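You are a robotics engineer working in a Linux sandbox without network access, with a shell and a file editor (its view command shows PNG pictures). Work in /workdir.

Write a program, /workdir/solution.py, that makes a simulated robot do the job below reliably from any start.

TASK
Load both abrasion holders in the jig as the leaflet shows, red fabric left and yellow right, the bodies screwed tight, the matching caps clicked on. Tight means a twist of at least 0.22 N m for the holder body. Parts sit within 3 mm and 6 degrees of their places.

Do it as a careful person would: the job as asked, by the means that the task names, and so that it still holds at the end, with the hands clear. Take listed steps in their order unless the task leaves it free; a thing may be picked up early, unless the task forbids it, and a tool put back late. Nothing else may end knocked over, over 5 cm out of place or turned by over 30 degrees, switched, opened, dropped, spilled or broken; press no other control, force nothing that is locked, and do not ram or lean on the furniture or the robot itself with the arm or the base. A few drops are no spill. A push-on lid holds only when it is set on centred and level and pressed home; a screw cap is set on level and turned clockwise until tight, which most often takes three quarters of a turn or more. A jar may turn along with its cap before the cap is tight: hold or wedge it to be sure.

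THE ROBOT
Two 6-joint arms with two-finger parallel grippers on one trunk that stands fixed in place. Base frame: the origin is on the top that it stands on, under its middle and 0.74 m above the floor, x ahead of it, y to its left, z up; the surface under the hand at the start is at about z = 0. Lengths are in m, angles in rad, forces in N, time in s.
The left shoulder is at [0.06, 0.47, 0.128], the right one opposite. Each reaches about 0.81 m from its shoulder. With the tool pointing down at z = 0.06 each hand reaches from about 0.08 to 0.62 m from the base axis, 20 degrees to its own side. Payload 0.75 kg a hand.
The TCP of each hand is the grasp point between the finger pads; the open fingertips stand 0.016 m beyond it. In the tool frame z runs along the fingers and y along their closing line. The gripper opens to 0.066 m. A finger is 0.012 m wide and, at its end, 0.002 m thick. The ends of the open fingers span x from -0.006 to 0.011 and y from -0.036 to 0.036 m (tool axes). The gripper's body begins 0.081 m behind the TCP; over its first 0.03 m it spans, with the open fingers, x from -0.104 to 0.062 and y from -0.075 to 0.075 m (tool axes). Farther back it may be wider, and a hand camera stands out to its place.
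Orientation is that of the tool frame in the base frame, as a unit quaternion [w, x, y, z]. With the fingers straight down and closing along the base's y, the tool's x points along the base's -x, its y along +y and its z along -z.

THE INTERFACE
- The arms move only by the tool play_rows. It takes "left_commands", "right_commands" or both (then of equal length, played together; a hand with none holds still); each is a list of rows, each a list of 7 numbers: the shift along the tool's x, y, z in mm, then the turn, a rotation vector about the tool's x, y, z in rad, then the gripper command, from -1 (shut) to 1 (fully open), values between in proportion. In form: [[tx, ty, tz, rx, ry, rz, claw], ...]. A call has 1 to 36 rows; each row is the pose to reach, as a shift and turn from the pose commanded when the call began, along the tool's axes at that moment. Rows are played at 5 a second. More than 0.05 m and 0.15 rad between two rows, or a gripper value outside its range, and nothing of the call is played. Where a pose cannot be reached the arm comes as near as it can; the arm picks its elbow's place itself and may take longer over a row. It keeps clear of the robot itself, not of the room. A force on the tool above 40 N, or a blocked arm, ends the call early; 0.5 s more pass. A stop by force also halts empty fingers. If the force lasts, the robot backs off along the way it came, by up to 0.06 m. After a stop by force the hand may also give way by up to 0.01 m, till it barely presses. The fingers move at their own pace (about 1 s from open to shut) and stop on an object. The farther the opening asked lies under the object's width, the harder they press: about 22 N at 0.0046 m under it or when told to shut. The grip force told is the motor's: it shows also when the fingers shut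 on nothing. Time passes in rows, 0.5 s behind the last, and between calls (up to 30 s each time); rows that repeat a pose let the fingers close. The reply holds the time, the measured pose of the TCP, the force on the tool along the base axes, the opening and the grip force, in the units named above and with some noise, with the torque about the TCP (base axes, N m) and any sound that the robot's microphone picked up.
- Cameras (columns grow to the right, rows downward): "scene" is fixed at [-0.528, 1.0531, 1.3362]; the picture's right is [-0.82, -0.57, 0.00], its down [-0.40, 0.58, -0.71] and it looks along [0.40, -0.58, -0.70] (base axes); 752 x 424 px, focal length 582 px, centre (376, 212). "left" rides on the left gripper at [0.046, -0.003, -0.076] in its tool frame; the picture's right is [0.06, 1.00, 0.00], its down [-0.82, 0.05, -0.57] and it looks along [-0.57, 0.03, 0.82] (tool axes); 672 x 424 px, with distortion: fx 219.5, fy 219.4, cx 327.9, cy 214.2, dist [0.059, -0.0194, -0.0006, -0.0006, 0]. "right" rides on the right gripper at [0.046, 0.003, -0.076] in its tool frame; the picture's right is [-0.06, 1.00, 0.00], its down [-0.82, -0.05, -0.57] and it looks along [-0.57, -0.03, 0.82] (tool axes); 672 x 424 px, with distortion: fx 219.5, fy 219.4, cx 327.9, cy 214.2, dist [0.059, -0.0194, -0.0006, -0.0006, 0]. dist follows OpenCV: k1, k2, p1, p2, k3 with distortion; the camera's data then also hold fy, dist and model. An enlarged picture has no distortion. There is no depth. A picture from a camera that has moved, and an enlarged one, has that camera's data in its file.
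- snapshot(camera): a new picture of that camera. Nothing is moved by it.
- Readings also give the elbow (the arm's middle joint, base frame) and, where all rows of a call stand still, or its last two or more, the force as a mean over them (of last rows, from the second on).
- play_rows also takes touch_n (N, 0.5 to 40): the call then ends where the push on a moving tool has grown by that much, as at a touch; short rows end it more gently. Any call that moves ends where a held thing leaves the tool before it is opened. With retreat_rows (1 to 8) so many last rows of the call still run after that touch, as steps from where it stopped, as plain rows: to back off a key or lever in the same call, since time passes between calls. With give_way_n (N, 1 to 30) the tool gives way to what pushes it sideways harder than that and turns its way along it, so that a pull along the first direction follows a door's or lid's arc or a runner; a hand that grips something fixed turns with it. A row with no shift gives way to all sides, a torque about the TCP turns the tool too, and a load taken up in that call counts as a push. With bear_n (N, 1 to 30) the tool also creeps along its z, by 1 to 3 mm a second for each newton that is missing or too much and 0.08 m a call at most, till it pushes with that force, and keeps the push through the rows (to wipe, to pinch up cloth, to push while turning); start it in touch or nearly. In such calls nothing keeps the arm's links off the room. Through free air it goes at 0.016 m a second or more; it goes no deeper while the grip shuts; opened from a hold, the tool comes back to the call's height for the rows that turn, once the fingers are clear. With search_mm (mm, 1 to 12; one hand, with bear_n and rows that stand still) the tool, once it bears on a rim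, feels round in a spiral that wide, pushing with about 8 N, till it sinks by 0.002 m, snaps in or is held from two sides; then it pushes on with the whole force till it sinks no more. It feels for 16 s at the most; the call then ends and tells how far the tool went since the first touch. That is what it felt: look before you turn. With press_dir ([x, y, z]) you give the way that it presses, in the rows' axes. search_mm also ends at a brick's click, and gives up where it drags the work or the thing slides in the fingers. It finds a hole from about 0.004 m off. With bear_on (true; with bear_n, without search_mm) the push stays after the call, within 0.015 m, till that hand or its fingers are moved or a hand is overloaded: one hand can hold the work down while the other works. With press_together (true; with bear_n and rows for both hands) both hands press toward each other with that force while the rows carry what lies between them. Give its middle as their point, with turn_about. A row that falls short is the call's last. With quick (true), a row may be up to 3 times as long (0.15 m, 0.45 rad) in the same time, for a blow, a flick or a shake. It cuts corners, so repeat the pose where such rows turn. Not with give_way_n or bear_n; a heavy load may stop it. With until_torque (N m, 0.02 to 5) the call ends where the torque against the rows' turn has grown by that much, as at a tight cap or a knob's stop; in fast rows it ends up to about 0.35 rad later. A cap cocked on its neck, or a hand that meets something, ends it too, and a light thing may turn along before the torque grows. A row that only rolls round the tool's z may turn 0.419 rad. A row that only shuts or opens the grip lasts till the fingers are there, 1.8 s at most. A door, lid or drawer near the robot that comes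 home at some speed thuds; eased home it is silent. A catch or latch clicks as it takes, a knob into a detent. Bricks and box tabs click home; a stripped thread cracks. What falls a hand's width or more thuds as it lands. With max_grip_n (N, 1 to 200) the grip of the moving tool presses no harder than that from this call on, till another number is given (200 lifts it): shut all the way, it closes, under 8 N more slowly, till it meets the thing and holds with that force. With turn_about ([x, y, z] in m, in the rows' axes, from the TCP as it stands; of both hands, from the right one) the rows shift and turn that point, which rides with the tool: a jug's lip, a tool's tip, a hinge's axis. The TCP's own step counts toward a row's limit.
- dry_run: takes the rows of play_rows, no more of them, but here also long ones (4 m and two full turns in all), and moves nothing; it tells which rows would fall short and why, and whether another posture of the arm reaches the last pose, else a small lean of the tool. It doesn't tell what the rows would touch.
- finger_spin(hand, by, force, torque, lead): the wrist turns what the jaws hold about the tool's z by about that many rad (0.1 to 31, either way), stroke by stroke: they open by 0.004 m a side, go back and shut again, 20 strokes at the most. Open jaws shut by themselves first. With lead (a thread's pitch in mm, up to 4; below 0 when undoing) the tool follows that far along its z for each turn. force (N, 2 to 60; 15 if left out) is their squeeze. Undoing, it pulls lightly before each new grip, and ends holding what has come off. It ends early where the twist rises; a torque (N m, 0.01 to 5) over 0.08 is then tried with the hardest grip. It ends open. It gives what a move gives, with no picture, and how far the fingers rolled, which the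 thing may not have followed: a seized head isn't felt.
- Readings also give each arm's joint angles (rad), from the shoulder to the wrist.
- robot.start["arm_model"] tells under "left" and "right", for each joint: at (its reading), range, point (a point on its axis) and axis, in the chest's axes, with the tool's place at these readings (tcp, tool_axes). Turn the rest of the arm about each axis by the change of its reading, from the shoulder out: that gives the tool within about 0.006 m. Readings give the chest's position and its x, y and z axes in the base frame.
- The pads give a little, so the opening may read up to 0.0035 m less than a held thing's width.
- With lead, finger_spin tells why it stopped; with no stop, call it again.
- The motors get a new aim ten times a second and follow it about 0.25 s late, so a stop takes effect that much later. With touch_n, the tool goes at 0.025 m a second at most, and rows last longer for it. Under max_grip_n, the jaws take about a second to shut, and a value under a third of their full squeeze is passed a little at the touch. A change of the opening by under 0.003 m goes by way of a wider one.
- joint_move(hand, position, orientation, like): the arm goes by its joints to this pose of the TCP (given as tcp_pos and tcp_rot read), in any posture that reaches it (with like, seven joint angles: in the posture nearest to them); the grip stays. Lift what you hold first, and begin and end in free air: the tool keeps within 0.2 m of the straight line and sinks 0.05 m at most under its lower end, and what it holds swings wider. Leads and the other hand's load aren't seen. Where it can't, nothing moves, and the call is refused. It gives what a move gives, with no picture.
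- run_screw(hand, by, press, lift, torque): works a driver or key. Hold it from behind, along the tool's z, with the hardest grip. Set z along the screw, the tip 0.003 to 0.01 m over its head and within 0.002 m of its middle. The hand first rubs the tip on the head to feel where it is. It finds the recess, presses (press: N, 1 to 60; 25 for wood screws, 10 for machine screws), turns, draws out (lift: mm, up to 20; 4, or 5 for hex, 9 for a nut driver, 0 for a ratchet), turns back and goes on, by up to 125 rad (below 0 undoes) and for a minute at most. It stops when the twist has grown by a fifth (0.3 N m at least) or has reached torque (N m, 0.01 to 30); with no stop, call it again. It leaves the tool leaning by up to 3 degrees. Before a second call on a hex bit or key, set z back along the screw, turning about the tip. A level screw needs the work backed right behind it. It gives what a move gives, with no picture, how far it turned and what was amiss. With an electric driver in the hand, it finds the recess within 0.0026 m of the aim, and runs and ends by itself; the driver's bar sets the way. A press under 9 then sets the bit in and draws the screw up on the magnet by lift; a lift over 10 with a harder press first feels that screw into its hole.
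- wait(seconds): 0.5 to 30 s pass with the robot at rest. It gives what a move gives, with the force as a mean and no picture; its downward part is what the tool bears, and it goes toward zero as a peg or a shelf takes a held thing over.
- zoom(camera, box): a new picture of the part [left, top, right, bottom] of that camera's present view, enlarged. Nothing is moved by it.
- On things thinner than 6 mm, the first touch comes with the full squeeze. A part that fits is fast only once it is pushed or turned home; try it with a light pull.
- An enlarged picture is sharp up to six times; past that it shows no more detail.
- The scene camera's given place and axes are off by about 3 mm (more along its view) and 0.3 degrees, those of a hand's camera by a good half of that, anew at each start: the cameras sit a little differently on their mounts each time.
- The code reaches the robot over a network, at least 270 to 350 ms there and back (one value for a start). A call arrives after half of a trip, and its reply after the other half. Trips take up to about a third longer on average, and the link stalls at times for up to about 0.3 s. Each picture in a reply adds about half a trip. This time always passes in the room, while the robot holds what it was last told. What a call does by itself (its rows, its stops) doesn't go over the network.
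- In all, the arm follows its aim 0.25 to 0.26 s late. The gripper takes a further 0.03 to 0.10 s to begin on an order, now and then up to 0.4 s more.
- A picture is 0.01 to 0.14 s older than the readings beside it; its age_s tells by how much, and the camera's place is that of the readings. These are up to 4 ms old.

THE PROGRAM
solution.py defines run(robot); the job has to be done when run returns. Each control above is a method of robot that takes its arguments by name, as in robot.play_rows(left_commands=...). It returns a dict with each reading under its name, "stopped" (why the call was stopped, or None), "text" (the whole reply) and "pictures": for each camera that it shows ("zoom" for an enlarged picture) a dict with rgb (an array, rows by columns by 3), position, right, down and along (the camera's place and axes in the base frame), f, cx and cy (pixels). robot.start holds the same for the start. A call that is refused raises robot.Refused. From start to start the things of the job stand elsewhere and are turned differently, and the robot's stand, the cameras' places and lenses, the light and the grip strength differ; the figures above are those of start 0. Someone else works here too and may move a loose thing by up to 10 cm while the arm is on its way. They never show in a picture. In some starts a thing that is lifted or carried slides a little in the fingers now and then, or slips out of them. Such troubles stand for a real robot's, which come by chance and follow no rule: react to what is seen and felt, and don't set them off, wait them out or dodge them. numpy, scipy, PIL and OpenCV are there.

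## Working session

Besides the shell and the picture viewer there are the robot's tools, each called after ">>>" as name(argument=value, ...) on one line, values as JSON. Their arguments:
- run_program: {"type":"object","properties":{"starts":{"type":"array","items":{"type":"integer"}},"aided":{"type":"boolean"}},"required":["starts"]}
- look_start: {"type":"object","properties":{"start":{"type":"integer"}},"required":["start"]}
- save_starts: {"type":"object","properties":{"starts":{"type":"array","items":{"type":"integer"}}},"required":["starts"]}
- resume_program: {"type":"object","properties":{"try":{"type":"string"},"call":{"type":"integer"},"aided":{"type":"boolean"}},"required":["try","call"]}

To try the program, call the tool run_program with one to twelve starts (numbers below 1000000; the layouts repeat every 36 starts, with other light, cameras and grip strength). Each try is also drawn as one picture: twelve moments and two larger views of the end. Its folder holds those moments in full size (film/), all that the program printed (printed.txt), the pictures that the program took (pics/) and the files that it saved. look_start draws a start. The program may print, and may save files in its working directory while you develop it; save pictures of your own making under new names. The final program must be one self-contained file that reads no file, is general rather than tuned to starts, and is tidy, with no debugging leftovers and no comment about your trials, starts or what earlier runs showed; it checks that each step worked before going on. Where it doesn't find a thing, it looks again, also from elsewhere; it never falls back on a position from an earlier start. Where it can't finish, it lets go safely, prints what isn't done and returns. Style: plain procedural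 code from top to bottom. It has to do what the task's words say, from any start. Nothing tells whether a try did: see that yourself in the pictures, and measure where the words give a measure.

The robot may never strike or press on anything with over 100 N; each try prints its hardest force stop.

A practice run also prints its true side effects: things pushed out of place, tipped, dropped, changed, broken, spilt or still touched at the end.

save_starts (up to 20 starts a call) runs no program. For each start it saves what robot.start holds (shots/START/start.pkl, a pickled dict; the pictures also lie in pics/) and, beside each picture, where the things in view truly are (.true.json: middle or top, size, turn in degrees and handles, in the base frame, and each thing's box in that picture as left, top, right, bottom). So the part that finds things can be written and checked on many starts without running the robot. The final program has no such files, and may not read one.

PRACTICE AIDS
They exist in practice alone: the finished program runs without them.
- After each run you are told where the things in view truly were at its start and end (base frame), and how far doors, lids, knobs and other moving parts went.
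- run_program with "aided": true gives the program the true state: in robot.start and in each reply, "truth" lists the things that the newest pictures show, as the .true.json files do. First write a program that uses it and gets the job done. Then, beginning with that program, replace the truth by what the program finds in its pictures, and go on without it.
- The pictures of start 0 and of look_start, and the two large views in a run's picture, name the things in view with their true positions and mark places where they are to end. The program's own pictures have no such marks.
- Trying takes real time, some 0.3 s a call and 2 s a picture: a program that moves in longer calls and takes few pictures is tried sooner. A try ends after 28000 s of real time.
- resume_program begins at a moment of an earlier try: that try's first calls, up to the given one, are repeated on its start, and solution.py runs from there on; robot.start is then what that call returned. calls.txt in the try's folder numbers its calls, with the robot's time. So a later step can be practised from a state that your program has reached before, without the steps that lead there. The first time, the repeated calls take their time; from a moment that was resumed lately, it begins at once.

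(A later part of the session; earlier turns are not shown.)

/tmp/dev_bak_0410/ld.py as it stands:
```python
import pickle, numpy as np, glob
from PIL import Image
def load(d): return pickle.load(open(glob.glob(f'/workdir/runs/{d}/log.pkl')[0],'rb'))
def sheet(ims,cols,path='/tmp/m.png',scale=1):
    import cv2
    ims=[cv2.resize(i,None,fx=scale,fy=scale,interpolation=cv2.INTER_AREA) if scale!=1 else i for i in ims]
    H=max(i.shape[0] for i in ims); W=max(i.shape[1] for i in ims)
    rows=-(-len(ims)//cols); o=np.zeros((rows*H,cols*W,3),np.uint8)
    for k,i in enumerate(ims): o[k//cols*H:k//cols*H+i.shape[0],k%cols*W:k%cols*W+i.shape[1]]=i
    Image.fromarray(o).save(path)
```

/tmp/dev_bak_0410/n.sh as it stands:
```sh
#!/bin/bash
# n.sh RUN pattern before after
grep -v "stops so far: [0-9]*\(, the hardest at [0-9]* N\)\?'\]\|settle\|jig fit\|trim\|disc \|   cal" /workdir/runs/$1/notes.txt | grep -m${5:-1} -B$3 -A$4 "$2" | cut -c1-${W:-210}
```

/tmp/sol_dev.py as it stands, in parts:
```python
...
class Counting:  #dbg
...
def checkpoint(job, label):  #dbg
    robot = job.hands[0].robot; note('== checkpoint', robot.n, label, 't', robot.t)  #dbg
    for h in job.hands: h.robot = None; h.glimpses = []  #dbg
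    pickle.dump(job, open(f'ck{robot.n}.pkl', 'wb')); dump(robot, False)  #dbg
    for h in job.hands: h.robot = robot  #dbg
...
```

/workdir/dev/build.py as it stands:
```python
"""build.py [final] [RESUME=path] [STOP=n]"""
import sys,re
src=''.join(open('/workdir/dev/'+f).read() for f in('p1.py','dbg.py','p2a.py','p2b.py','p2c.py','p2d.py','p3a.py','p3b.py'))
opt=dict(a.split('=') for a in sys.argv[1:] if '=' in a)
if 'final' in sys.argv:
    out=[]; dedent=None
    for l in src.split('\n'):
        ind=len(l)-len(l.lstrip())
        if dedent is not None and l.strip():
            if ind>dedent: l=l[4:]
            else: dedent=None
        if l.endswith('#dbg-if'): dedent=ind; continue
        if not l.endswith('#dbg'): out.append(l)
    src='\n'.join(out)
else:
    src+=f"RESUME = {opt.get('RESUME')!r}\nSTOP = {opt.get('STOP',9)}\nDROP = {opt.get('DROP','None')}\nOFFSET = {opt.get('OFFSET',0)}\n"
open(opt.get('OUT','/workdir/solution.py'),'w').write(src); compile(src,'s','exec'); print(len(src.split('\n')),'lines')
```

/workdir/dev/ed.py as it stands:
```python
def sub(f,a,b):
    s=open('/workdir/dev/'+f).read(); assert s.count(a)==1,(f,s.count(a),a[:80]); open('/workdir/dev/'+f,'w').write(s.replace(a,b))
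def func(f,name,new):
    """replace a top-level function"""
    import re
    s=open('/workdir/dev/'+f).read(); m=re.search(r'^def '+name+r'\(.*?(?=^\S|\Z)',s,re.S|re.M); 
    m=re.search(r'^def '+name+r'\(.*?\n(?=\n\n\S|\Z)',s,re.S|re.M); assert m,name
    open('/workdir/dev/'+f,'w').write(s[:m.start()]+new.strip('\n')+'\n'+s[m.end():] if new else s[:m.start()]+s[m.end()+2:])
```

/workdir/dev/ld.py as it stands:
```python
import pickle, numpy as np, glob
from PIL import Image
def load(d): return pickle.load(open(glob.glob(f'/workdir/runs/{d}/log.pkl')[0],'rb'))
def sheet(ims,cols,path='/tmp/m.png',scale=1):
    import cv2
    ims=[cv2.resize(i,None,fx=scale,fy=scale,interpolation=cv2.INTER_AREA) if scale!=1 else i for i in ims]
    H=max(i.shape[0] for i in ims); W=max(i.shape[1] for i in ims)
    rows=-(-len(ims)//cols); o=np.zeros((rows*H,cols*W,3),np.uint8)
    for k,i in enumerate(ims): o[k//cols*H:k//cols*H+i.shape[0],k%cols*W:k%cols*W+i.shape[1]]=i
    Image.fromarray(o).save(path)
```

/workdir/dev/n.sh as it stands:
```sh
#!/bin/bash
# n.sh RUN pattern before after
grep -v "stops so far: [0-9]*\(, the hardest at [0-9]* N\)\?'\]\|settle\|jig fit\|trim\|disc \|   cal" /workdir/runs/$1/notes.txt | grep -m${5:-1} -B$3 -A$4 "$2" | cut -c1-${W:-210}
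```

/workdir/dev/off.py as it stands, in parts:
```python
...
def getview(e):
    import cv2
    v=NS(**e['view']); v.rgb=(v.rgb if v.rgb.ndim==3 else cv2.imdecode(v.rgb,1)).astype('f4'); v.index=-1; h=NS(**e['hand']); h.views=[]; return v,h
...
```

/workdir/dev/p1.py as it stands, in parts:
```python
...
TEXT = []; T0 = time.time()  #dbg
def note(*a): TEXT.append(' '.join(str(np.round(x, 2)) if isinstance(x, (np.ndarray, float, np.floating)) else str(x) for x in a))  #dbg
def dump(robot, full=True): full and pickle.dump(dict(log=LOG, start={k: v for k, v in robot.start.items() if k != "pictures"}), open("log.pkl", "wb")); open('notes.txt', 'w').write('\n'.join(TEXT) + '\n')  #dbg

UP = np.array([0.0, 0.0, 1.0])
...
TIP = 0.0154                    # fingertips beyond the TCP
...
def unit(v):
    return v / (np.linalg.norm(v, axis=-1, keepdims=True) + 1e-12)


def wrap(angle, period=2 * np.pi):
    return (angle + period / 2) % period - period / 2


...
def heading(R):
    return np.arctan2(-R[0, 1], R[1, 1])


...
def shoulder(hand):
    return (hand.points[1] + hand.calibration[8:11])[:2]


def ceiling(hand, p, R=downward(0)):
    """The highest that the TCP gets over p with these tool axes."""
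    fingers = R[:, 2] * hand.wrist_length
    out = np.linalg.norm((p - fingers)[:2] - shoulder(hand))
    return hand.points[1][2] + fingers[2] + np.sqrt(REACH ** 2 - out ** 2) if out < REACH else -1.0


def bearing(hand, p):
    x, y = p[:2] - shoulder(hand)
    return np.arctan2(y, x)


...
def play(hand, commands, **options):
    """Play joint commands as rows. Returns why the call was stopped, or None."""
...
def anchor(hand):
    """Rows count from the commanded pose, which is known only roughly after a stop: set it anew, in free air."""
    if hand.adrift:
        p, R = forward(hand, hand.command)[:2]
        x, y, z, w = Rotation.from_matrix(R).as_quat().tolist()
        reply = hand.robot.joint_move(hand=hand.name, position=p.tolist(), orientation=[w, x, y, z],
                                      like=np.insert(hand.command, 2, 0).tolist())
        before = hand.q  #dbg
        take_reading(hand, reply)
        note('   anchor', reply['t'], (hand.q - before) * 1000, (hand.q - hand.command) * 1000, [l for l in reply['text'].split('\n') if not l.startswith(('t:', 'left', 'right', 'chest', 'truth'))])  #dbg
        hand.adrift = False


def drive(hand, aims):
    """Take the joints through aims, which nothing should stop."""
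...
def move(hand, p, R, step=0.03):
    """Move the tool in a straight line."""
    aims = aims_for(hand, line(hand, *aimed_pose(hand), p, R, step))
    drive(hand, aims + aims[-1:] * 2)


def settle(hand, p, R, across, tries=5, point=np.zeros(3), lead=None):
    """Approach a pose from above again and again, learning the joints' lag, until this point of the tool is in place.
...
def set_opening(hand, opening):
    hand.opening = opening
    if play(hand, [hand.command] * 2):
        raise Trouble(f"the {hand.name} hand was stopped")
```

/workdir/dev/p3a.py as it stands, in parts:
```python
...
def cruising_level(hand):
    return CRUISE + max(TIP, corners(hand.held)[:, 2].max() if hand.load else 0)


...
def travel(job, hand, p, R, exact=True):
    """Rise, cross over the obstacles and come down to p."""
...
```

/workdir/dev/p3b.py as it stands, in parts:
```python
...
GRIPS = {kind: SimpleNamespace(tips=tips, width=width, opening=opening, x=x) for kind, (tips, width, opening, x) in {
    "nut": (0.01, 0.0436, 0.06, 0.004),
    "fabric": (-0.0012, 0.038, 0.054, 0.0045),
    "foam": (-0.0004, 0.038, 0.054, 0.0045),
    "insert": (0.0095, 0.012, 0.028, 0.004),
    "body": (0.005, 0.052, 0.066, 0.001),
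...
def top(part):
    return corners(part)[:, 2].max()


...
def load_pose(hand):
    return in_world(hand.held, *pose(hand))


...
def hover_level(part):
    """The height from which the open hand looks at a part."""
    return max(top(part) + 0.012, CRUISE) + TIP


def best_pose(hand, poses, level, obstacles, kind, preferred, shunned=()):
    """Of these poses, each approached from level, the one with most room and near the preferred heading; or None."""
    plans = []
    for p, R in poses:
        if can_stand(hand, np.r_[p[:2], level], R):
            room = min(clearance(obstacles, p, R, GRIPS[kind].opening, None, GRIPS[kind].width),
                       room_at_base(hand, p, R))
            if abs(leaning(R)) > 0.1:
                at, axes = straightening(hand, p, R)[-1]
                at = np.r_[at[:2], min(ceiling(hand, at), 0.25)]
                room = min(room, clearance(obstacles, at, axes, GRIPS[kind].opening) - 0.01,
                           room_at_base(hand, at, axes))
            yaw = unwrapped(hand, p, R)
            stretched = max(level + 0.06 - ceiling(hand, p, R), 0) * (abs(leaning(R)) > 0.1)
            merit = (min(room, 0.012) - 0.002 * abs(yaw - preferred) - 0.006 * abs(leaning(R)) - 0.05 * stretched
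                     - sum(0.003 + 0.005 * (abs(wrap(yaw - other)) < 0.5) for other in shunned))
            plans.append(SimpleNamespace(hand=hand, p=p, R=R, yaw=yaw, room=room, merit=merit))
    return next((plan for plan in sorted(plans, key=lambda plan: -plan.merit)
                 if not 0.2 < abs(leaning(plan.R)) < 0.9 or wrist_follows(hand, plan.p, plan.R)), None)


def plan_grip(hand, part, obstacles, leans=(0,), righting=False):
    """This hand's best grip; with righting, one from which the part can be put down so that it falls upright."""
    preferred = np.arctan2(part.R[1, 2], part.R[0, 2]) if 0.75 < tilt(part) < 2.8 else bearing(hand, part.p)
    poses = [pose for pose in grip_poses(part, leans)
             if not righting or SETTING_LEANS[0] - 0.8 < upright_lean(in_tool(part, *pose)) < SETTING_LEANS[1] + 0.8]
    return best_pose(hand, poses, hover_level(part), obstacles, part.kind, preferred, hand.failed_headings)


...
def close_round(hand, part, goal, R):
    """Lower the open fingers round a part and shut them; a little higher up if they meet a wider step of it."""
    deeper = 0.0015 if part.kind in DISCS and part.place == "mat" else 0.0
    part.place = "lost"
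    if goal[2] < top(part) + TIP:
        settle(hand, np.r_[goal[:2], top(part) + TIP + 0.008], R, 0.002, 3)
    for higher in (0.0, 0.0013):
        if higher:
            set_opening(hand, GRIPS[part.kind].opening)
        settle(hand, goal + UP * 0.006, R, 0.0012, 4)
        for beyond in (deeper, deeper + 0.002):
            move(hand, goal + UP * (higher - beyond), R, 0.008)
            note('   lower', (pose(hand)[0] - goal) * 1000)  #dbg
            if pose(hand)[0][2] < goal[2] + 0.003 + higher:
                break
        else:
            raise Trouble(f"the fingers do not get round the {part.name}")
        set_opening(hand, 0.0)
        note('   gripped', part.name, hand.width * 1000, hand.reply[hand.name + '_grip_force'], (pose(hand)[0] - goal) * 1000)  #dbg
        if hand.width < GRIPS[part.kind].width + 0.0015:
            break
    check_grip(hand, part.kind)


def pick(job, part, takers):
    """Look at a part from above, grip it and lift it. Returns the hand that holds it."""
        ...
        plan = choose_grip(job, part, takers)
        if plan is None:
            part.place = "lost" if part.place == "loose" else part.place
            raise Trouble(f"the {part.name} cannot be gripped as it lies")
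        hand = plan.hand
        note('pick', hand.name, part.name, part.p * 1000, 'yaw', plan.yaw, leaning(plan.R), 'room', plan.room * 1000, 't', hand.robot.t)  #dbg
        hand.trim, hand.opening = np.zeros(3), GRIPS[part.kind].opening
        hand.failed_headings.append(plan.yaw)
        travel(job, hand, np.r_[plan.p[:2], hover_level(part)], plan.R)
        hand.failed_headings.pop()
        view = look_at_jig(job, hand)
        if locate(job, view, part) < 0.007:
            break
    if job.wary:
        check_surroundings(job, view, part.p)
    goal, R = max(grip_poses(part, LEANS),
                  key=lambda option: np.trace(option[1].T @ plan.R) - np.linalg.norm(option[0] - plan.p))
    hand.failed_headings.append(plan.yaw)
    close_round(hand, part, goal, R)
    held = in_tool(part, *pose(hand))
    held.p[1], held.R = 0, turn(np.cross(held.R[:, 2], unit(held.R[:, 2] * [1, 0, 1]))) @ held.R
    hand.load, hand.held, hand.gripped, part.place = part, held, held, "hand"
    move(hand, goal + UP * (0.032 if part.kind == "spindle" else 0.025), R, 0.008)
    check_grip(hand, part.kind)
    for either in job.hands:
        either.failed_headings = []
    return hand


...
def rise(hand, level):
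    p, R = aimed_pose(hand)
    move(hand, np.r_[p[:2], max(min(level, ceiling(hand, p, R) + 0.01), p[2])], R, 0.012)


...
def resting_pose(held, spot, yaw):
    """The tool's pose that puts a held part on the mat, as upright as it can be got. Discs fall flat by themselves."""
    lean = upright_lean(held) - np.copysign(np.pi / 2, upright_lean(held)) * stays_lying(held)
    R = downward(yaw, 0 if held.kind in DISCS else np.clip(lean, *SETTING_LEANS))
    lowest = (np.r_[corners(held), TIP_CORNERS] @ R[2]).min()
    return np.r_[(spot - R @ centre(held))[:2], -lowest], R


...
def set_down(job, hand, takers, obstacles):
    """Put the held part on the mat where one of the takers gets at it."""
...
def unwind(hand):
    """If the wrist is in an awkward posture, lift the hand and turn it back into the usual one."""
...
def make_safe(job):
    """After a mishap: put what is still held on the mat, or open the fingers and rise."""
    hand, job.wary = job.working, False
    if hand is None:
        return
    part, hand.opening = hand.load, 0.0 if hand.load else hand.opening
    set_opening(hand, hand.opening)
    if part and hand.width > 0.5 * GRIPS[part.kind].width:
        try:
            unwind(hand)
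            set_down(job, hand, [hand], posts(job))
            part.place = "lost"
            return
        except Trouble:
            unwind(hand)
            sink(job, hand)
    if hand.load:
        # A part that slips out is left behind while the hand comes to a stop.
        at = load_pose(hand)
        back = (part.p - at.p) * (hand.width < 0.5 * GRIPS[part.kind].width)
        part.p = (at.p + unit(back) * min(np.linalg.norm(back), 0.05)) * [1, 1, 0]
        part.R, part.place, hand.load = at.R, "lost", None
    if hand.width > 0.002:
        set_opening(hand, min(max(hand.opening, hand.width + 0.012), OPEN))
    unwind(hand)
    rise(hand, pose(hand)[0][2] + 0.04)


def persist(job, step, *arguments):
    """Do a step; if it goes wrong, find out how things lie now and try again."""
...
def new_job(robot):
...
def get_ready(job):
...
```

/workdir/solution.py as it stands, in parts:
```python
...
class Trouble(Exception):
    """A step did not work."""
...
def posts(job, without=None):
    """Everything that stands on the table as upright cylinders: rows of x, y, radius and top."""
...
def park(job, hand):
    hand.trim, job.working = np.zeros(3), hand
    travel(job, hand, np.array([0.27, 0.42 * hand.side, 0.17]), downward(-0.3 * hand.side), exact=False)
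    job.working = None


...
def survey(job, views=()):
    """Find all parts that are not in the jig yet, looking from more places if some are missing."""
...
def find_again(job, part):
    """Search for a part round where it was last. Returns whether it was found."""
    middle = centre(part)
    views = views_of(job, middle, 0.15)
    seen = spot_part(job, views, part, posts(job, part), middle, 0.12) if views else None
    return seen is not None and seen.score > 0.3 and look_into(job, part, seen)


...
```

```bash
cd /workdir/dev; mkdir -p old6; cp p1.py p2?.py p3?.py old6/; cat > /tmp/e.py <<'E'
from ed import *
func('p1.py','room_at_base','''def base_distance(hand, p, R):
    """How far the gripper has to stay from its own arm's base; farther when it is turned aside."""
    return 0.14 + 0.045 * min(abs(wrap(heading(R) - bearing(hand, p))), 1)


def off_base(hand, p, R):
    """p, moved outward if need be: a little above the table the gripper needs the most room from the base."""
    out = p[:2] - shoulder(hand)
    return p + np.r_[unit(out), 0] * np.clip(base_distance(hand, p, R) + 0.005 - np.linalg.norm(out), 0, 0.025)


def room_at_base(hand, p, R):
    """How much nearer the gripper may come to its own arm's base, and the forearm to the trunk that it passes."""
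    room = np.linalg.norm((p - 0.035 * R[:, 2])[:2] - shoulder(hand)) - base_distance(hand, p, R)
    arm, to_trunk = (p - hand.wrist_length * R[:, 2])[:2] - shoulder(hand), -hand.points[1][:2]
    if 0 < to_trunk @ arm < arm @ arm:
        room = min(room, np.linalg.norm(to_trunk - unit(arm) * (to_trunk @ unit(arm))) - 0.085)
    return room
''')
sub('p1.py','''        reply = hand.robot.joint_move(hand=hand.name, position=p.tolist(), orientation=[w, x, y, z],
                                      like=np.insert(hand.command, 2, 0).tolist())
''','''        try:
            reply = hand.robot.joint_move(hand=hand.name, position=p.tolist(), orientation=[w, x, y, z],
                                          like=np.insert(hand.command, 2, 0).tolist())
        except hand.robot.Refused:
            # Close to the robot itself this is refused; the rough pose has to do until the hand is away from it.
            note('   anchor refused')  #dbg
            hand.command, hand.aim = hand.q.copy(), hand.q.copy()
            return
''')
sub('p3b.py','''        settle(hand, np.r_[goal[:2], top(part) + TIP + 0.008], R, 0.002, 3)''','''        settle(hand, off_base(hand, np.r_[goal[:2], top(part) + TIP + 0.008], R), R, 0.002, 3)''')
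sub('p3b.py','''        travel(job, hand, np.r_[plan.p[:2], hover_level(part)], plan.R)
        hand.failed''','''        travel(job, hand, off_base(hand, np.r_[plan.p[:2], hover_level(part)], plan.R), plan.R)
        hand.failed''')
sub('p3b.py','''    move(hand, goal + UP * (0.032 if part.kind == "spindle" else 0.025), R, 0.008)''','''    move(hand, off_base(hand, goal + UP * (0.032 if part.kind == "spindle" else 0.025), R), R, 0.008)''')
sub('p3b.py','''    move(hand, np.r_[p[:2], max(min(level, ceiling(hand, p, R) + 0.01), p[2])], R, 0.012)''','''    move(hand, off_base(hand, np.r_[p[:2], max(min(level, ceiling(hand, p, R) + 0.01), p[2])], R), R, 0.012)''')
sub('p3b.py','''    part, hand.opening = hand.load, 0.0 if hand.load else hand.opening
    set_opening(hand, hand.opening)
    if part and hand.width > 0.5 * GRIPS[part.kind].width:
        try:
            unwind(hand)
''','''    part, hand.opening = hand.load, 0.0 if hand.load else hand.opening
    play(hand, [hand.command] * 2)
    if part and hand.width > 0.5 * GRIPS[part.kind].width:
        try:
            unwind(hand)
            rise(hand, cruising_level(hand))
''')
E
PYTHONPATH=.:$PYTHONPATH python /tmp/e.py; grep -n "def sink" -A62 p3b.py | sed -n '1,62p'; cat topple.py | head -40
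```

```text
724:def sink(job, hand):
725-    """Lower the hand where it is, until it or what it holds is about to touch."""
726-    (p, R), obstacles = aimed_pose(hand), posts(job)
727-    while hand.load and min(clearance(obstacles, p, R, hand.opening, hand.held),
728-                            corners(in_world(hand.held, p, R))[:, 2].min()) > 0.003:
729-        p = p - UP * 0.002
730-    move(hand, p, R, 0.008)
731-
732-
733-def unwind(hand):
734-    """If the wrist is in an awkward posture, lift the hand and turn it back into the usual one."""
735-    if abs(hand.q[3]) < 1.0 and 0.35 < hand.q[4] < 2.1 and abs(hand.q[5]) < 2.95:
736-        return
737-    lift = forward(hand, hand.command)[1][2] * 15
738-    rows = [[*(lift * (i + 1)).tolist(), *row[3:]] for i, row in enumerate(rows_for(hand, [hand.command] * 8))]
739-    take_reading(hand, hand.robot.play_rows(**{hand.name + "_commands": rows}))
740-    p, R = pose(hand)
741-    p = p - R[:, 2] * hand.wrist_length
742-    p[:2] = shoulder(hand) + unit(p[:2] - shoulder(hand)) * np.clip(np.linalg.norm(p[:2] - shoulder(hand)), 0.25, 0.48)
743-    hand.aim = usual_joints(hand, np.r_[p[:2], 0.24], downward(bearing(hand, p)))
744-    hand.command, hand.lifting, hand.adrift = hand.aim.copy(), False, True
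745-    note('   unwind', hand.q, hand.aim)  #dbg
746-    anchor(hand)
747-
748-
749-def make_safe(job):
750-    """After a mishap: put what is still held on the mat, or open the fingers and rise."""
751-    hand, job.wary = job.working, False
752-    if hand is None:
753-        return
754-    part, hand.opening = hand.load, 0.0 if hand.load else hand.opening
755-    play(hand, [hand.command] * 2)
756-    if part and hand.width > 0.5 * GRIPS[part.kind].width:
757-        try:
758-            unwind(hand)
759-            rise(hand, cruising_level(hand))
760-            set_down(job, hand, [hand], posts(job))
761-            part.place = "lost"
762-            return
763-        except Trouble:
764-            unwind(hand)
765-            sink(job, hand)
766-    if hand.load:
767-        # A part that slips out is left behind while the hand comes to a stop.
768-        at = load_pose(hand)
769-        back = (part.p - at.p) * (hand.width < 0.5 * GRIPS[part.kind].width)
770-        part.p = (at.p + unit(back) * min(np.linalg.norm(back), 0.05)) * [1, 1, 0]
771-        part.R, part.place, hand.load = at.R, "lost", None
772-    if hand.width > 0.002:
773-        set_opening(hand, min(max(hand.opening, hand.width + 0.012), OPEN))
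774-    unwind(hand)
775-    rise(hand, pose(hand)[0][2] + 0.04)
776-
777-
778-def persist(job, step, *arguments):
779-    """Do a step; if it goes wrong, find out how things lie now and try again."""
780-    failure = None
781-    for attempt in range(8):
782-        try:
783-            if failure:
784-                print("Trying again:", failure)
785-                make_safe(job)

def topple(job, part, rng):
    global choose_grip
    keep = choose_grip
    def forced(job, part, takers):
        return max(filter(None, [plan_grip(h, part, posts(job, part), (-0.6,)) for h in job.hands]), key=lambda p: p.merit)
    choose_grip = forced
    try: hand = pick(job, part, job.hands)
    finally: choose_grip = keep
    for _ in range(300):
        spot = np.r_[job.jig[0] + rng.uniform(-0.14, 0.04), job.jig[1] + rng.uniform(0, 0.22) * hand.side, 0]
        ob = posts(job)
        if (np.linalg.norm(ob[:, :2] - spot[:2], axis=1) - ob[:, 2]).min() < 0.035: continue
        R = downward(rng.uniform(-3, 3), 0.85)
        p = np.r_[(spot - R @ centre(hand.held))[:2], -(np.r_[corners(hand.held), TIP_CORNERS] @ R[2]).min()]
        plan = best_pose(hand, [(p, R)], cruising_level(hand), ob, 'body', 0)
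        if plan and plan.room > 0.008 and plan_route(job, hand, np.r_[p[:2], cruising_level(hand)], R): break
    travel(job, hand, np.r_[p[:2], cruising_level(hand)], R)
    move(hand, p + UP * 0.004, R, 0.008)
    let_go(hand, 'lost'); note('!! TOPPLED', spot * 1000)

def recover(job, holder, part):
    part = next(p for p in job.parts if p.name == 'body' and (p is part or p.place in ('lost', 'loose')) ) if any(p is part or p.place in ('lost', 'loose') for p in job.parts) else next(p for p in job.parts if p.name == 'body')
    hand, yaw = fetch(job, holder, part)
    note('!! FETCHED', upright_lean(hand.held), 't', hand.robot.t)
    set_down(job, hand, [hand], posts(job))

def run(robot):
    robot = Counting(robot); job = new_job(robot)
    try:
        get_ready(job); rng = np.random.default_rng(int(abs(job.jig[0]) * 1e7))
        for holder in job.holders:
            part = max([p for p in job.parts if p.name == 'body'], key=lambda p: p.p[1] * holder.side)
            checkpoint(job, 'topple')
            topple(job, part, rng)
            checkpoint(job, 'recover')
            persist(job, recover, holder, part)
    except (Trouble, robot.Refused) as t: print('Stopped', t)
    except Exception as e: import traceback; print('CRASH', traceback.format_exc()[-500:])
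    print('t', robot.t, [t.replace('trouble ', '')[3:40] for t in TEXT if t.startswith('!!')][:10]); dump(robot)
```

```bash
cd /workdir/dev; cat > /tmp/e.py <<'E'
from ed import *
sub('p3b.py','''        p = p - UP * 0.002
    move(hand, p, R, 0.008)
''','''        p = p - UP * 0.002
    try:
        move(hand, p, R, 0.008)
    except Trouble as trouble:
        print("The hand does not get all the way down:", trouble)
''')
E
PYTHONPATH=.:$PYTHONPATH python /tmp/e.py
cat > nearbase.py <<'E'

def put_near_base(job, part, hand, r, rng):
    global choose_grip
    keep = choose_grip
    choose_grip = lambda job, part, takers: plan_grip(hand, part, posts(job, part), (-0.35,))
    try: pick(job, part, job.hands)
    finally: choose_grip = keep
    for _ in range(300):
        b = -hand.side * (np.pi / 4) * rng.choice([-1, 0, 1, 2]) + rng.uniform(-0.15, 0.15)
        spot = np.r_[shoulder(hand) + r * np.array([np.cos(b), np.sin(b)]), 0]
        ob = posts(job); ob = ob[np.linalg.norm(ob[:, :2] - shoulder(hand), axis=1) > 0.01]
        if (np.linalg.norm(ob[:, :2] - spot[:2], axis=1) - ob[:, 2]).min() > 0.06 and spot[1] * hand.side < 0.56: break
    p, R = resting_pose(hand.held, spot, b)
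    out = np.array([np.cos(b), np.sin(b), 0])
    travel(job, hand, np.r_[p[:2], cruising_level(hand)] + out * 0.04, R)
    move(hand, p + UP * 0.006 + out * 0.02, R, 0.008)
    for q in (p + UP * 0.003, p - UP * 0.002):
        try: move(hand, q, R, 0.006)
        except Trouble as t: note('   harness', t)
    at = load_pose(hand); part.p, part.R, part.place, hand.load = at.p * [1, 1, 0], np.eye(3), 'mat', None
    hand.opening = GRIPS[part.kind].opening; play(hand, [hand.command] * 2)
    move(hand, p + UP * 0.03 + out * 0.04, R, 0.012); park(job, hand)
    note('!! PUT', part.name, int(np.linalg.norm(part.p[:2] - shoulder(hand)) * 1000))

def recover(job, name, hand):
    part = min((p for p in job.parts if p.name == name), key=lambda p: np.linalg.norm(p.p[:2] - shoulder(hand)))
    if part.place == 'lost' and not find_again(job, part): raise Trouble('lost')
    pick(job, part, [hand]); note('!! GOT')
    set_down(job, hand, [hand], posts(job))

def run(robot):
    robot = Counting(robot); job = new_job(robot)
    try:
        get_ready(job); rng = np.random.default_rng(int(abs(job.jig[0]) * 1e7))
        for hand in job.hands:
            for kind, r in (('cap', 0.125), ('cap', rng.uniform(0.128, 0.15)), ('insert', rng.uniform(0.134, 0.16))):
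                c = [p for p in job.parts if p.kind == kind and plan_grip(hand, p, posts(job, p), (-0.35,)) and plan_grip(hand, p, posts(job, p), (-0.35,)).room > 0.003]
                if not c: continue
                part = min(c, key=lambda p: np.linalg.norm(p.p[:2] - shoulder(hand)))
                try: put_near_base(job, part, hand, r, rng)
                except Trouble as t: note('!! harness', t); make_safe(job); survey(job); continue
                checkpoint(job, 'recover')
                try: persist(job, recover, part.name, hand)
                except Trouble as t: note('!! FAILED', t); break
    except (Trouble, robot.Refused) as t: print('Stopped', t)
    except Exception as e: import traceback; print('CRASH', traceback.format_exc()[-500:])
    print('t', robot.t, [t.replace('trouble ', '')[3:40] for t in TEXT if t.startswith('!!')][:24]); dump(robot)
E
python build.py; cat nearbase.py >> ../solution.py; timeout 200 python t32.py 8 | tail
```

```text
2549 lines
365 227
```

>>> run_program(starts=[29,21,33,9], aided=true)

```text
start 29: the program ran to its end; ended at 616 s after 259 calls; force stops 0; side effects: none; picture: runs/039_start29/film.png
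truly, at the start (base frame, m): ring nut middle [0.061, 0.116, 0.007], turned -89.0 degrees; red fabric disc middle [0.362, -0.135, 0.02], turned 90.0 degrees; foam disc middle [0.361, 0.115, 0.021], turned 92.0 degrees; steel insert middle [0.148, -0.025, 0.009], turned -107.0 degrees; spindle middle [0.362, -0.014, 0.051], turned 90.0 degrees; loading weight middle [0.117, 0.286, 0.012], turned -84.0 degrees; ring nut middle [0.251, -0.416, 0.007], turned -122.0 degrees; yellow fabric disc middle [0.362, 0.055, 0.02], turned 90.0 degrees; foam disc middle [0.362, -0.205, 0.021], turned 90.0 degrees; steel insert middle [0.283, -0.282, 0.009], turned -34.0 degrees; spindle middle [0.362, -0.066, 0.051], turned 90.0 degrees; loading weight middle [0.082, -0.112, 0.012], turned -147.0 degrees; holder body middle [0.351, 0.294, 0.021], turned -89.0 degrees; red marker cap middle [0.237, -0.492, 0.008], turned -29.0 degrees; holder body middle [0.126, -0.284, 0.021], turned -41.0 degrees; yellow marker cap middle [0.279, 0.279, 0.008], turned 171.0 degrees
truly, at the end (base frame, m): ring nut middle [0.061, 0.116, 0.007], turned -89.0 degrees; red fabric disc middle [0.362, -0.135, 0.02], turned 90.0 degrees; foam disc middle [0.361, 0.115, 0.021], turned 92.0 degrees; steel insert middle [0.147, -0.033, 0.009], turned -134.0 degrees; spindle middle [0.362, -0.014, 0.051], turned 90.0 degrees; loading weight middle [0.117, 0.286, 0.012], turned -84.0 degrees; ring nut middle [0.251, -0.416, 0.007], turned -122.0 degrees; yellow fabric disc middle [0.362, 0.055, 0.02], turned 90.0 degrees; foam disc middle [0.362, -0.205, 0.021], turned 90.0 degrees; steel insert middle [0.191, -0.181, 0.009], turned 0.0 degrees; spindle middle [0.362, -0.066, 0.051], turned 90.0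 degrees; loading weight middle [0.082, -0.112, 0.012], turned -147.0 degrees; holder body middle [0.351, 0.294, 0.021], turned -89.0 degrees; red marker cap middle [0.16, -0.098, 0.008], turned 23.0 degrees; holder body middle [0.126, -0.284, 0.021], turned -41.0 degrees; yellow marker cap middle [0.159, 0.04, 0.008], turned -110.0 degrees
Trying again: the insert is not where it was
t 616.2 ['PUT yellow cap 126', 'GOT', 'PUT yellow cap 131', 'GOT', 'PUT insert 159', 'the insert is not where it was', 'GOT', 'PUT red cap 125', 'GOT', 'PUT red cap 142', 'GOT', 'PUT insert 135', 'GOT']

start 21: the program ran to its end; ended at 612 s after 253 calls; force stops 0; side effects: none; picture: runs/039_start21/film.png
truly, at the start (base frame, m): ring nut middle [0.153, 0.216, 0.007], turned 83.0 degrees; red fabric disc middle [0.362, -0.135, 0.02], turned 90.0 degrees; foam disc middle [0.362, 0.125, 0.021], turned 90.0 degrees; steel insert middle [0.151, 0.31, 0.009], turned -118.0 degrees; spindle middle [0.362, -0.014, 0.051], turned 90.0 degrees; loading weight middle [0.308, 0.314, 0.012], turned 120.0 degrees; ring nut middle [0.176, -0.209, 0.007], turned 99.0 degrees; yellow fabric disc middle [0.362, 0.041, 0.018], turned 86.0 degrees; foam disc middle [0.362, -0.209, 0.021], turned 95.0 degrees; steel insert middle [0.374, -0.486, 0.009], turned -108.0 degrees; spindle middle [0.362, -0.066, 0.051], turned 90.0 degrees; loading weight middle [0.556, -0.337, 0.012], turned 147.0 degrees; holder body middle [0.228, 0.175, 0.021], turned -85.0 degrees; red marker cap middle [0.185, -0.38, 0.008], turned -1.0 degrees; holder body middle [0.391, -0.323, 0.021], turned 126.0 degrees; yellow marker cap middle [0.135, -0.01, 0.008], turned -66.0 degrees
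truly, at the end (base frame, m): ring nut middle [0.153, 0.216, 0.007], turned 83.0 degrees; red fabric disc middle [0.362, -0.135, 0.02], turned 90.0 degrees; foam disc middle [0.362, 0.125, 0.021], turned 90.0 degrees; steel insert middle [0.147, 0.016, 0.009], turned -142.0 degrees; spindle middle [0.362, -0.014, 0.051], turned 90.0 degrees; loading weight middle [0.308, 0.314, 0.012], turned 120.0 degrees; ring nut middle [0.176, -0.209, 0.007], turned 99.0 degrees; yellow fabric disc middle [0.362, 0.041, 0.018], turned 86.0 degrees; foam disc middle [0.362, -0.209, 0.021], turned 95.0 degrees; steel insert middle [0.156, -0.123, 0.009], turned -24.0 degrees; spindle middle [0.362, -0.066, 0.051], turned 90.0 degrees; loading weight middle [0.556, -0.337, 0.012], turned 147.0 degrees; holder body middle [0.228, 0.175, 0.021], turned -85.0 degrees; red marker cap middle [0.146, -0.472, 0.008], turned -4.0 degrees; holder body middle [0.391, -0.323, 0.021], turned 126.0 degrees; yellow marker cap middle [0.164, -0.058, 0.008], turned -98.0 degrees
t 611.9 ['PUT yellow cap 127', 'GOT', 'PUT yellow cap 147', 'GOT', 'PUT insert 158', 'GOT', 'harness the red cap is not where it w', 'PUT yellow cap 147', 'GOT', 'PUT insert 147', 'GOT']

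start 33: the program ran to its end; ended at 535 s after 233 calls; force stops 0; side effects: none; picture: runs/039_start33/film.png
truly, at the start (base frame, m): ring nut middle [0.178, 0.135, 0.007], turned -26.0 degrees; red fabric disc middle [0.362, -0.135, 0.02], turned 90.0 degrees; foam disc middle [0.361, 0.116, 0.021], turned 87.0 degrees; steel insert middle [0.378, 0.256, 0.009], turned -77.0 degrees; spindle middle [0.362, -0.014, 0.051], turned 90.0 degrees; loading weight middle [0.279, 0.263, 0.012], turned 54.0 degrees; ring nut middle [0.104, -0.145, 0.007], turned -37.0 degrees; yellow fabric disc middle [0.365, 0.037, 0.016], turned 91.0 degrees; foam disc middle [0.362, -0.194, 0.021], turned 88.0 degrees; steel insert middle [0.196, -0.284, 0.009], turned 64.0 degrees; spindle middle [0.362, -0.066, 0.051], turned 90.0 degrees; loading weight middle [0.083, -0.248, 0.012], turned 152.0 degrees; holder body middle [0.063, 0.093, 0.021], turned -171.0 degrees; red marker cap middle [0.369, -0.262, 0.008], turned 169.0 degrees; holder body middle [0.467, -0.254, 0.021], turned 57.0 degrees; yellow marker cap middle [0.246, 0.103, 0.008], turned 159.0 degrees
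truly, at the end (base frame, m): ring nut middle [0.178, 0.135, 0.007], turned -26.0 degrees; red fabric disc middle [0.362, -0.135, 0.02], turned 90.0 degrees; foam disc middle [0.361, 0.116, 0.021], turned 87.0 degrees; steel insert middle [0.149, -0.054, 0.009], turned -139.0 degrees; spindle middle [0.362, -0.014, 0.051], turned 90.0 degrees; loading weight middle [0.279, 0.263, 0.012], turned 54.0 degrees; ring nut middle [0.104, -0.145, 0.007], turned -37.0 degrees; yellow fabric disc middle [0.365, 0.037, 0.016], turned 91.0 degrees; foam disc middle [0.362, -0.194, 0.021], turned 88.0 degrees; steel insert middle [0.263, -0.214, 0.009], turned 65.0 degrees; spindle middle [0.362, -0.066, 0.051], turned 90.0 degrees; loading weight middle [0.083, -0.248, 0.012], turned 152.0 degrees; holder body middle [0.063, 0.093, 0.021], turned -171.0 degrees; red marker cap middle [0.205, -0.18, 0.008], turned 75.0 degrees; holder body middle [0.467, -0.254, 0.021], turned 57.0 degrees; yellow marker cap middle [0.155, 0.02, 0.008], turned 159.0 degrees
t 535.0 ['PUT yellow cap 127', 'GOT', 'PUT yellow cap 138', 'GOT', 'PUT insert 159', 'GOT', 'PUT red cap 127', 'GOT', 'PUT red cap 151', 'GOT', 'PUT insert 148', 'GOT']

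start 9: the program ran to its end; ended at 912 s after 349 calls; force stops 0; side effects: none; picture: runs/039_start9/film.png
truly, at the start (base frame, m): ring nut middle [0.285, 0.204, 0.007], turned 140.0 degrees; red fabric disc middle [0.362, -0.035, 0.02], turned 90.0 degrees; foam disc middle [0.358, 0.215, 0.021], turned 91.0 degrees; steel insert middle [0.414, 0.389, 0.009], turned 36.0 degrees; spindle middle [0.362, 0.086, 0.051], turned 90.0 degrees; loading weight middle [0.376, 0.465, 0.012], turned -160.0 degrees; ring nut middle [0.275, -0.339, 0.007], turned 89.0 degrees; yellow fabric disc middle [0.361, 0.159, 0.02], turned 91.0 degrees; foam disc middle [0.362, -0.105, 0.021], turned 90.0 degrees; steel insert middle [0.365, -0.202, 0.009], turned 138.0 degrees; spindle middle [0.362, 0.034, 0.051], turned 90.0 degrees; loading weight middle [0.112, 0.055, 0.012], turned -80.0 degrees; holder body middle [0.293, 0.292, 0.021], turned 102.0 degrees; red marker cap middle [0.336, -0.306, 0.008], turned -51.0 degrees; holder body middle [0.243, -0.237, 0.021], turned -121.0 degrees; yellow marker cap middle [0.42, 0.253, 0.008], turned -143.0 degrees
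truly, at the end (base frame, m): ring nut middle [0.285, 0.204, 0.007], turned 140.0 degrees; red fabric disc middle [0.362, -0.035, 0.02], turned 90.0 degrees; foam disc middle [0.358, 0.215, 0.021], turned 91.0 degrees; steel insert middle [0.414, 0.389, 0.009], turned 36.0 degrees; spindle middle [0.362, 0.086, 0.051], turned 90.0 degrees; loading weight middle [0.376, 0.465, 0.012], turned -160.0 degrees; ring nut middle [0.275, -0.339, 0.007], turned 89.0 degrees; yellow fabric disc middle [0.361, 0.159, 0.02], turned 91.0 degrees; foam disc middle [0.362, -0.105, 0.021], turned 90.0 degrees; steel insert middle [0.203, -0.088, 0.009], turned 170.0 degrees; spindle middle [0.362, 0.034, 0.051], turned 90.0 degrees; loading weight middle [0.112, 0.055, 0.012], turned -80.0 degrees; holder body middle [0.293, 0.292, 0.021], turned 102.0 degrees; leaflet middle [0.576, 0.108, 0.133], turned -84.0 degrees
Trying again: the yellow cap is not where it was
Trying again: the yellow cap cannot be gripped as it lies
Trying again: the yellow cap cannot be gripped as it lies
Trying again: the yellow cap cannot be gripped as it lies
Trying again: the yellow cap cannot be gripped as it lies
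Trying again: the yellow cap cannot be gripped as it lies
Trying again: the yellow cap cannot be gripped as it lies
t 911.7 ['PUT yellow cap 126', 'GOT', 'PUT yellow cap 144', 'the yellow cap is not where it was', 'the yellow cap cannot be gripped as i', 'the yellow cap cannot be gripped as i', 'the yellow cap cannot be gripped as i', 'the yellow cap cannot be gripped as i', 'the yellow cap cannot be gripped as i', 'the yellow cap cannot be gripped as i', 'the yellow cap cannot be gripped as i', 'FAILED the yellow cap cannot be gripp', 'PUT red cap 126', 'GOT', 'PUT red cap 149', 'GOT', 'PUT insert 142', 'GOT']
```

```bash
cd /workdir/dev; cp final_035.py ../solution.py; W=200 ./n.sh 039_start21 '!! harness' 6 14 1; echo ------; W=200 ./n.sh 039_start9 'not where it was' 4 16 1; ls ../runs/039_start21/film | tr '\n' ' '
```

```text
!! GOT
set down left insert [155.   12.5   0. ] yaw -1.4 room 25.2 t 299.8
   held 134 insert 0.78 0.78 [ 1.25  0.75 -2.29] 0.01
   down [ 0.23 -0.35  0.44]
pick right red cap [ 188.36 -384.21    0.72] yaw 0.7 -0.35 room 24.49 t 321.0
   seen 141 red cap 0.03 [0. 0. 0.] [0. 0. 1.]
!! harness the red cap is not where it was
survey 14 [('yellow cap', 168, -53, 3.8), ('insert', 150, 11, 2.7), ('body', 229, 172, 2.5), ('weight', 309, 311, 2.1), ('insert', 378, -487, 2.2), ('body', 394, -324, 1.6), ('nut', 155, 211, 1.3), ('
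survey 15 [('yellow cap', 166, -51, 7.2), ('insert', 150, 10, 5.6), ('body', 229, 172, 5.0), ('weight', 309, 311, 4.4), ('body', 394, -325, 3.5), ('nut', 155, 211, 2.5), ('nut', 178, -211, 2.2), ('ins
   spot [182, 148, 150] red cap [ 149.91 -479.76    6.56] [0.12 0.41 0.91] score 0.61 0.93 [0.   0.   0.93] 0.59 0
   spot [182, 148, 150] red cap [ 150.66 -477.5    10.67] [0.17 0.48 0.86] score 0.59 0.9 [0.   0.   0.91] 0.58 2
   spot [182, 148, 150] red cap [ 149.63 -480.42    5.28] [0.11 0.39 0.91] score 0.55 0.93 [0.   0.   0.94] 0.59 1
   spot [150, 182, 148] red cap [ 350.02 -226.07   11.62] [-0.08 -0.99 -0.15] score 0.19 0.72 [0.   0.11 0.24] 0.4 9
   spot [150, 182, 148] red cap [ 375.29 -220.68   14.15] [-0.39  0.92  0.01] score 0.18 0.77 [0.   0.23 0.26] 0.39 10
   spot [150, 182, 148] red cap [ 348.38 -227.68   15.04] [-0.07 -1.    0.05] score 0.17 0.63 [0.   0.16 0.2 ] 0.4 5
   spot [182, 184, 150] red cap [ 150.57 -477.38    9.66] [0.21 0.55 0.81] score 0.82 0.78 [0.   0.66 0.91] 0.75 0
   spot [182, 184, 150] red cap [ 150.71 -476.98    9.28] [0.18 0.46 0.87] score 0.8 0.77 [0.   0.66 0.89] 0.74 1
   spot [182, 184, 150] red cap [ 148.89 -476.31   10.15] [0.48 0.37 0.79] score 0.79 0.77 [0.   0.74 0.83] 0.74 2
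   tight route -15.0
   spot [189] red cap [ 152.01 -479.87    6.96] [-0.01 -0.01  1.  ] score 0.59 0.7 [0.61] 0.86 1
   spot [189] red cap [ 153.22 -483.52   12.36] [-0.34  0.92  0.19] score 0.4 0.56 [0.44] 0.82 4
------
!! PUT yellow cap 144
== checkpoint 91 recover t 212.8
pick left yellow cap [ 72.73 326.42   0.  ] yaw -1.57 -0.0 room 5.61 t 212.8
   seen 90 yellow cap 0.02 [0. 0. 0.] [0. 0. 1.]
!! trouble the yellow cap is not where it was
survey 15 [('weight', 115, 57, 3.6), ('red cap', 337, -306, 3.1), ('weight', 379, 461, 2.5), ('insert', 366, -203, 2.3), ('body', 244, -238, 1.9), ('body', 296, 292, 1.7), ('insert', 417, 387, 1.5), (
survey 15 [('red cap', 337, -306, 6.4), ('weight', 115, 56, 5.8), ('insert', 366, -203, 4.7), ('body', 296, 292, 3.3), ('body', 244, -238, 2.8), ('nut', 288, 204, 2.8), ('weight', 379, 461, 2.5), ('nu
   spot [129, 95, 131] yellow cap [ 68.26 412.37  12.81] [ 0.26 -0.96  0.09] score 0.4 0.61 [0.   0.39 0.47] 0.57 8
   spot [129, 95, 131] yellow cap [ 69.54 411.23  10.55] [-0.06 -0.49  0.87] score 0.37 0.56 [0.   0.27 0.49] 0.61 5
   spot [129, 95, 131] yellow cap [ 69.75 401.88  12.34] [ 0.17 -0.85 -0.5 ] score 0.37 0.49 [0.   0.33 0.47] 0.57 11
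   spot [129, 95, 97] yellow cap [ 68.33 402.46  19.29] [ 0.09  0.5  -0.86] score 0.31 0.61 [0.   0.   0.54] 0.55 0
   spot [129, 95, 97] yellow cap [ 68.82 404.44  16.01] [ 0.08  0.53 -0.84] score 0.29 0.57 [0.   0.   0.52] 0.55 1
   spot [129, 95, 97] yellow cap [ 69.55 408.28   9.14] [ 0.08  0.48 -0.87] score 0.28 0.55 [0.   0.   0.51] 0.53 6
   spot [131, 129, 95] yellow cap [ 68.15 412.39  12.64] [ 0.27 -0.96  0.09] score 0.41 0.61 [0.   0.38 0.47] 0.61 2
   spot [131, 129, 95] yellow cap [ 68.79 402.66  11.75] [-0.02  0.85  0.52] score 0.4 0.51 [0.   0.32 0.53] 0.59 6
   spot [131, 129, 95] yellow cap [ 71.17 407.05  11.87] [-0.04  0.6  -0.8 ] score 0.35 0.46 [0.   0.3  0.47] 0.62 0
   spot [99, 131, 97] yellow cap [270.94 220.96  16.22] [-0.73  0.65 -0.21] score 0.64 0.76 [0.   0.63 0.66] 0.46 11
   spot [99, 131, 97] yellow cap [267.82 217.67  20.83] [-0.89  0.43 -0.16] score 0.58 0.72 [0.   0.55 0.62] 0.48 4
   spot [99, 131, 97] yellow cap [271.28 210.62  13.28] [ 0.99 -0.16  0.06] score 0.46 0.7 [0.   0.3  0.58] 0.49 0
   spot [95, 127, 129] yellow cap [ 1.16 39.28 35.72] [-0.08 -0.91  0.41] score 0.24 0.75 [0.   0.23 0.25] 0.48 1
   spot [95, 127, 129] yellow cap [ 34.45 -13.62  43.78] [ 0.8  -0.01 -0.6 ] score 0.2 0.64 [0.   0.13 0.27] 0.48 2
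00_0s.png 01_26s.png 02_51s.png 03_74s.png 04_112s.png 05_146s.png 06_207s.png 07_262s.png 08_327s.png 09_410s.png 10_520s.png 11_612s.png 
```

View /workdir/runs/039_start21/film.png

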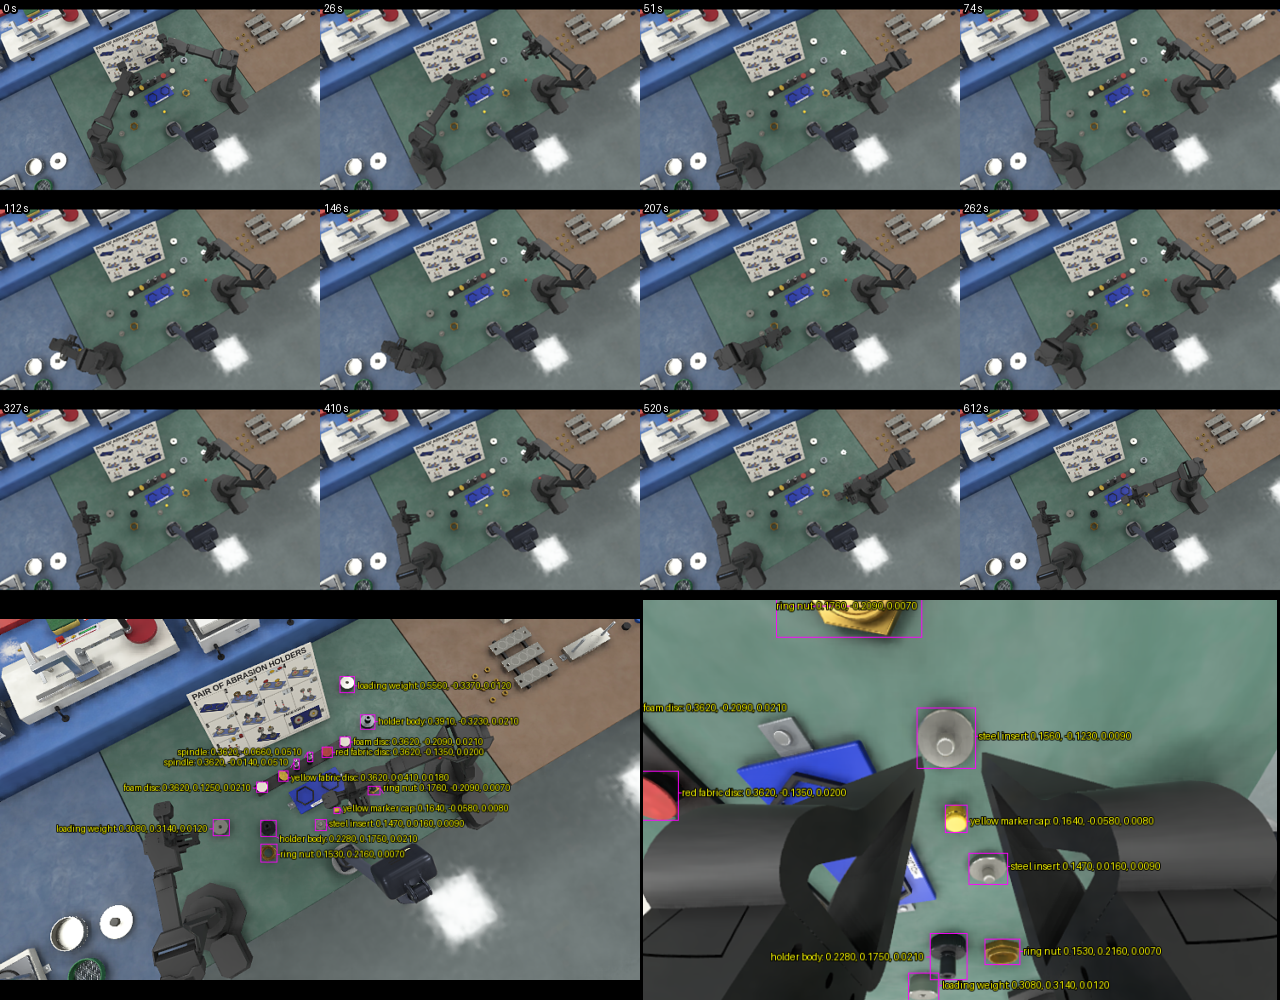

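```bash
cd /workdir/dev; cat > /tmp/v.py <<'E'
import sys; sys.path.insert(0,'/workdir/dev')
from off import *
import pickle,cv2
ims=[]
for run,idx in (('039_start21',(184,188)),('039_start9',(129,131))):
    L=pickle.load(open(f'/workdir/runs/{run}/log.pkl','rb'))['log']
    row=[]
    for i in idx:
        while 'view' not in L[i]: i-=1
        v,h=getview(L[i]); im=(255*(v.rgb/255)**.7).astype('u1'); row.append(cv2.resize(im,(672,424)))
    ims.append(np.hstack(row))
cv2.imwrite('/tmp/m.png',np.vstack(ims)[...,::-1])
E
python /tmp/v.py; grep -a "^found" ../runs/039_start9/notes.txt | head -3;  grep -a "^found" ../runs/039_start21/notes.txt | head -3
```

```text
found yellow cap loose [374.63 160.47  11.06] [-0.97 -0.22  0.13] []
found yellow cap loose [366.07 167.61  12.5 ] [-0.22 -0.9   0.37] []
found yellow cap loose [365.99 167.34  12.99] [-0.22 -0.9   0.38] []
found red cap loose [ 152.01 -479.87    6.96] [-0.01 -0.01  1.  ] [([0.146, -0.472, 0.008], 0)]
```

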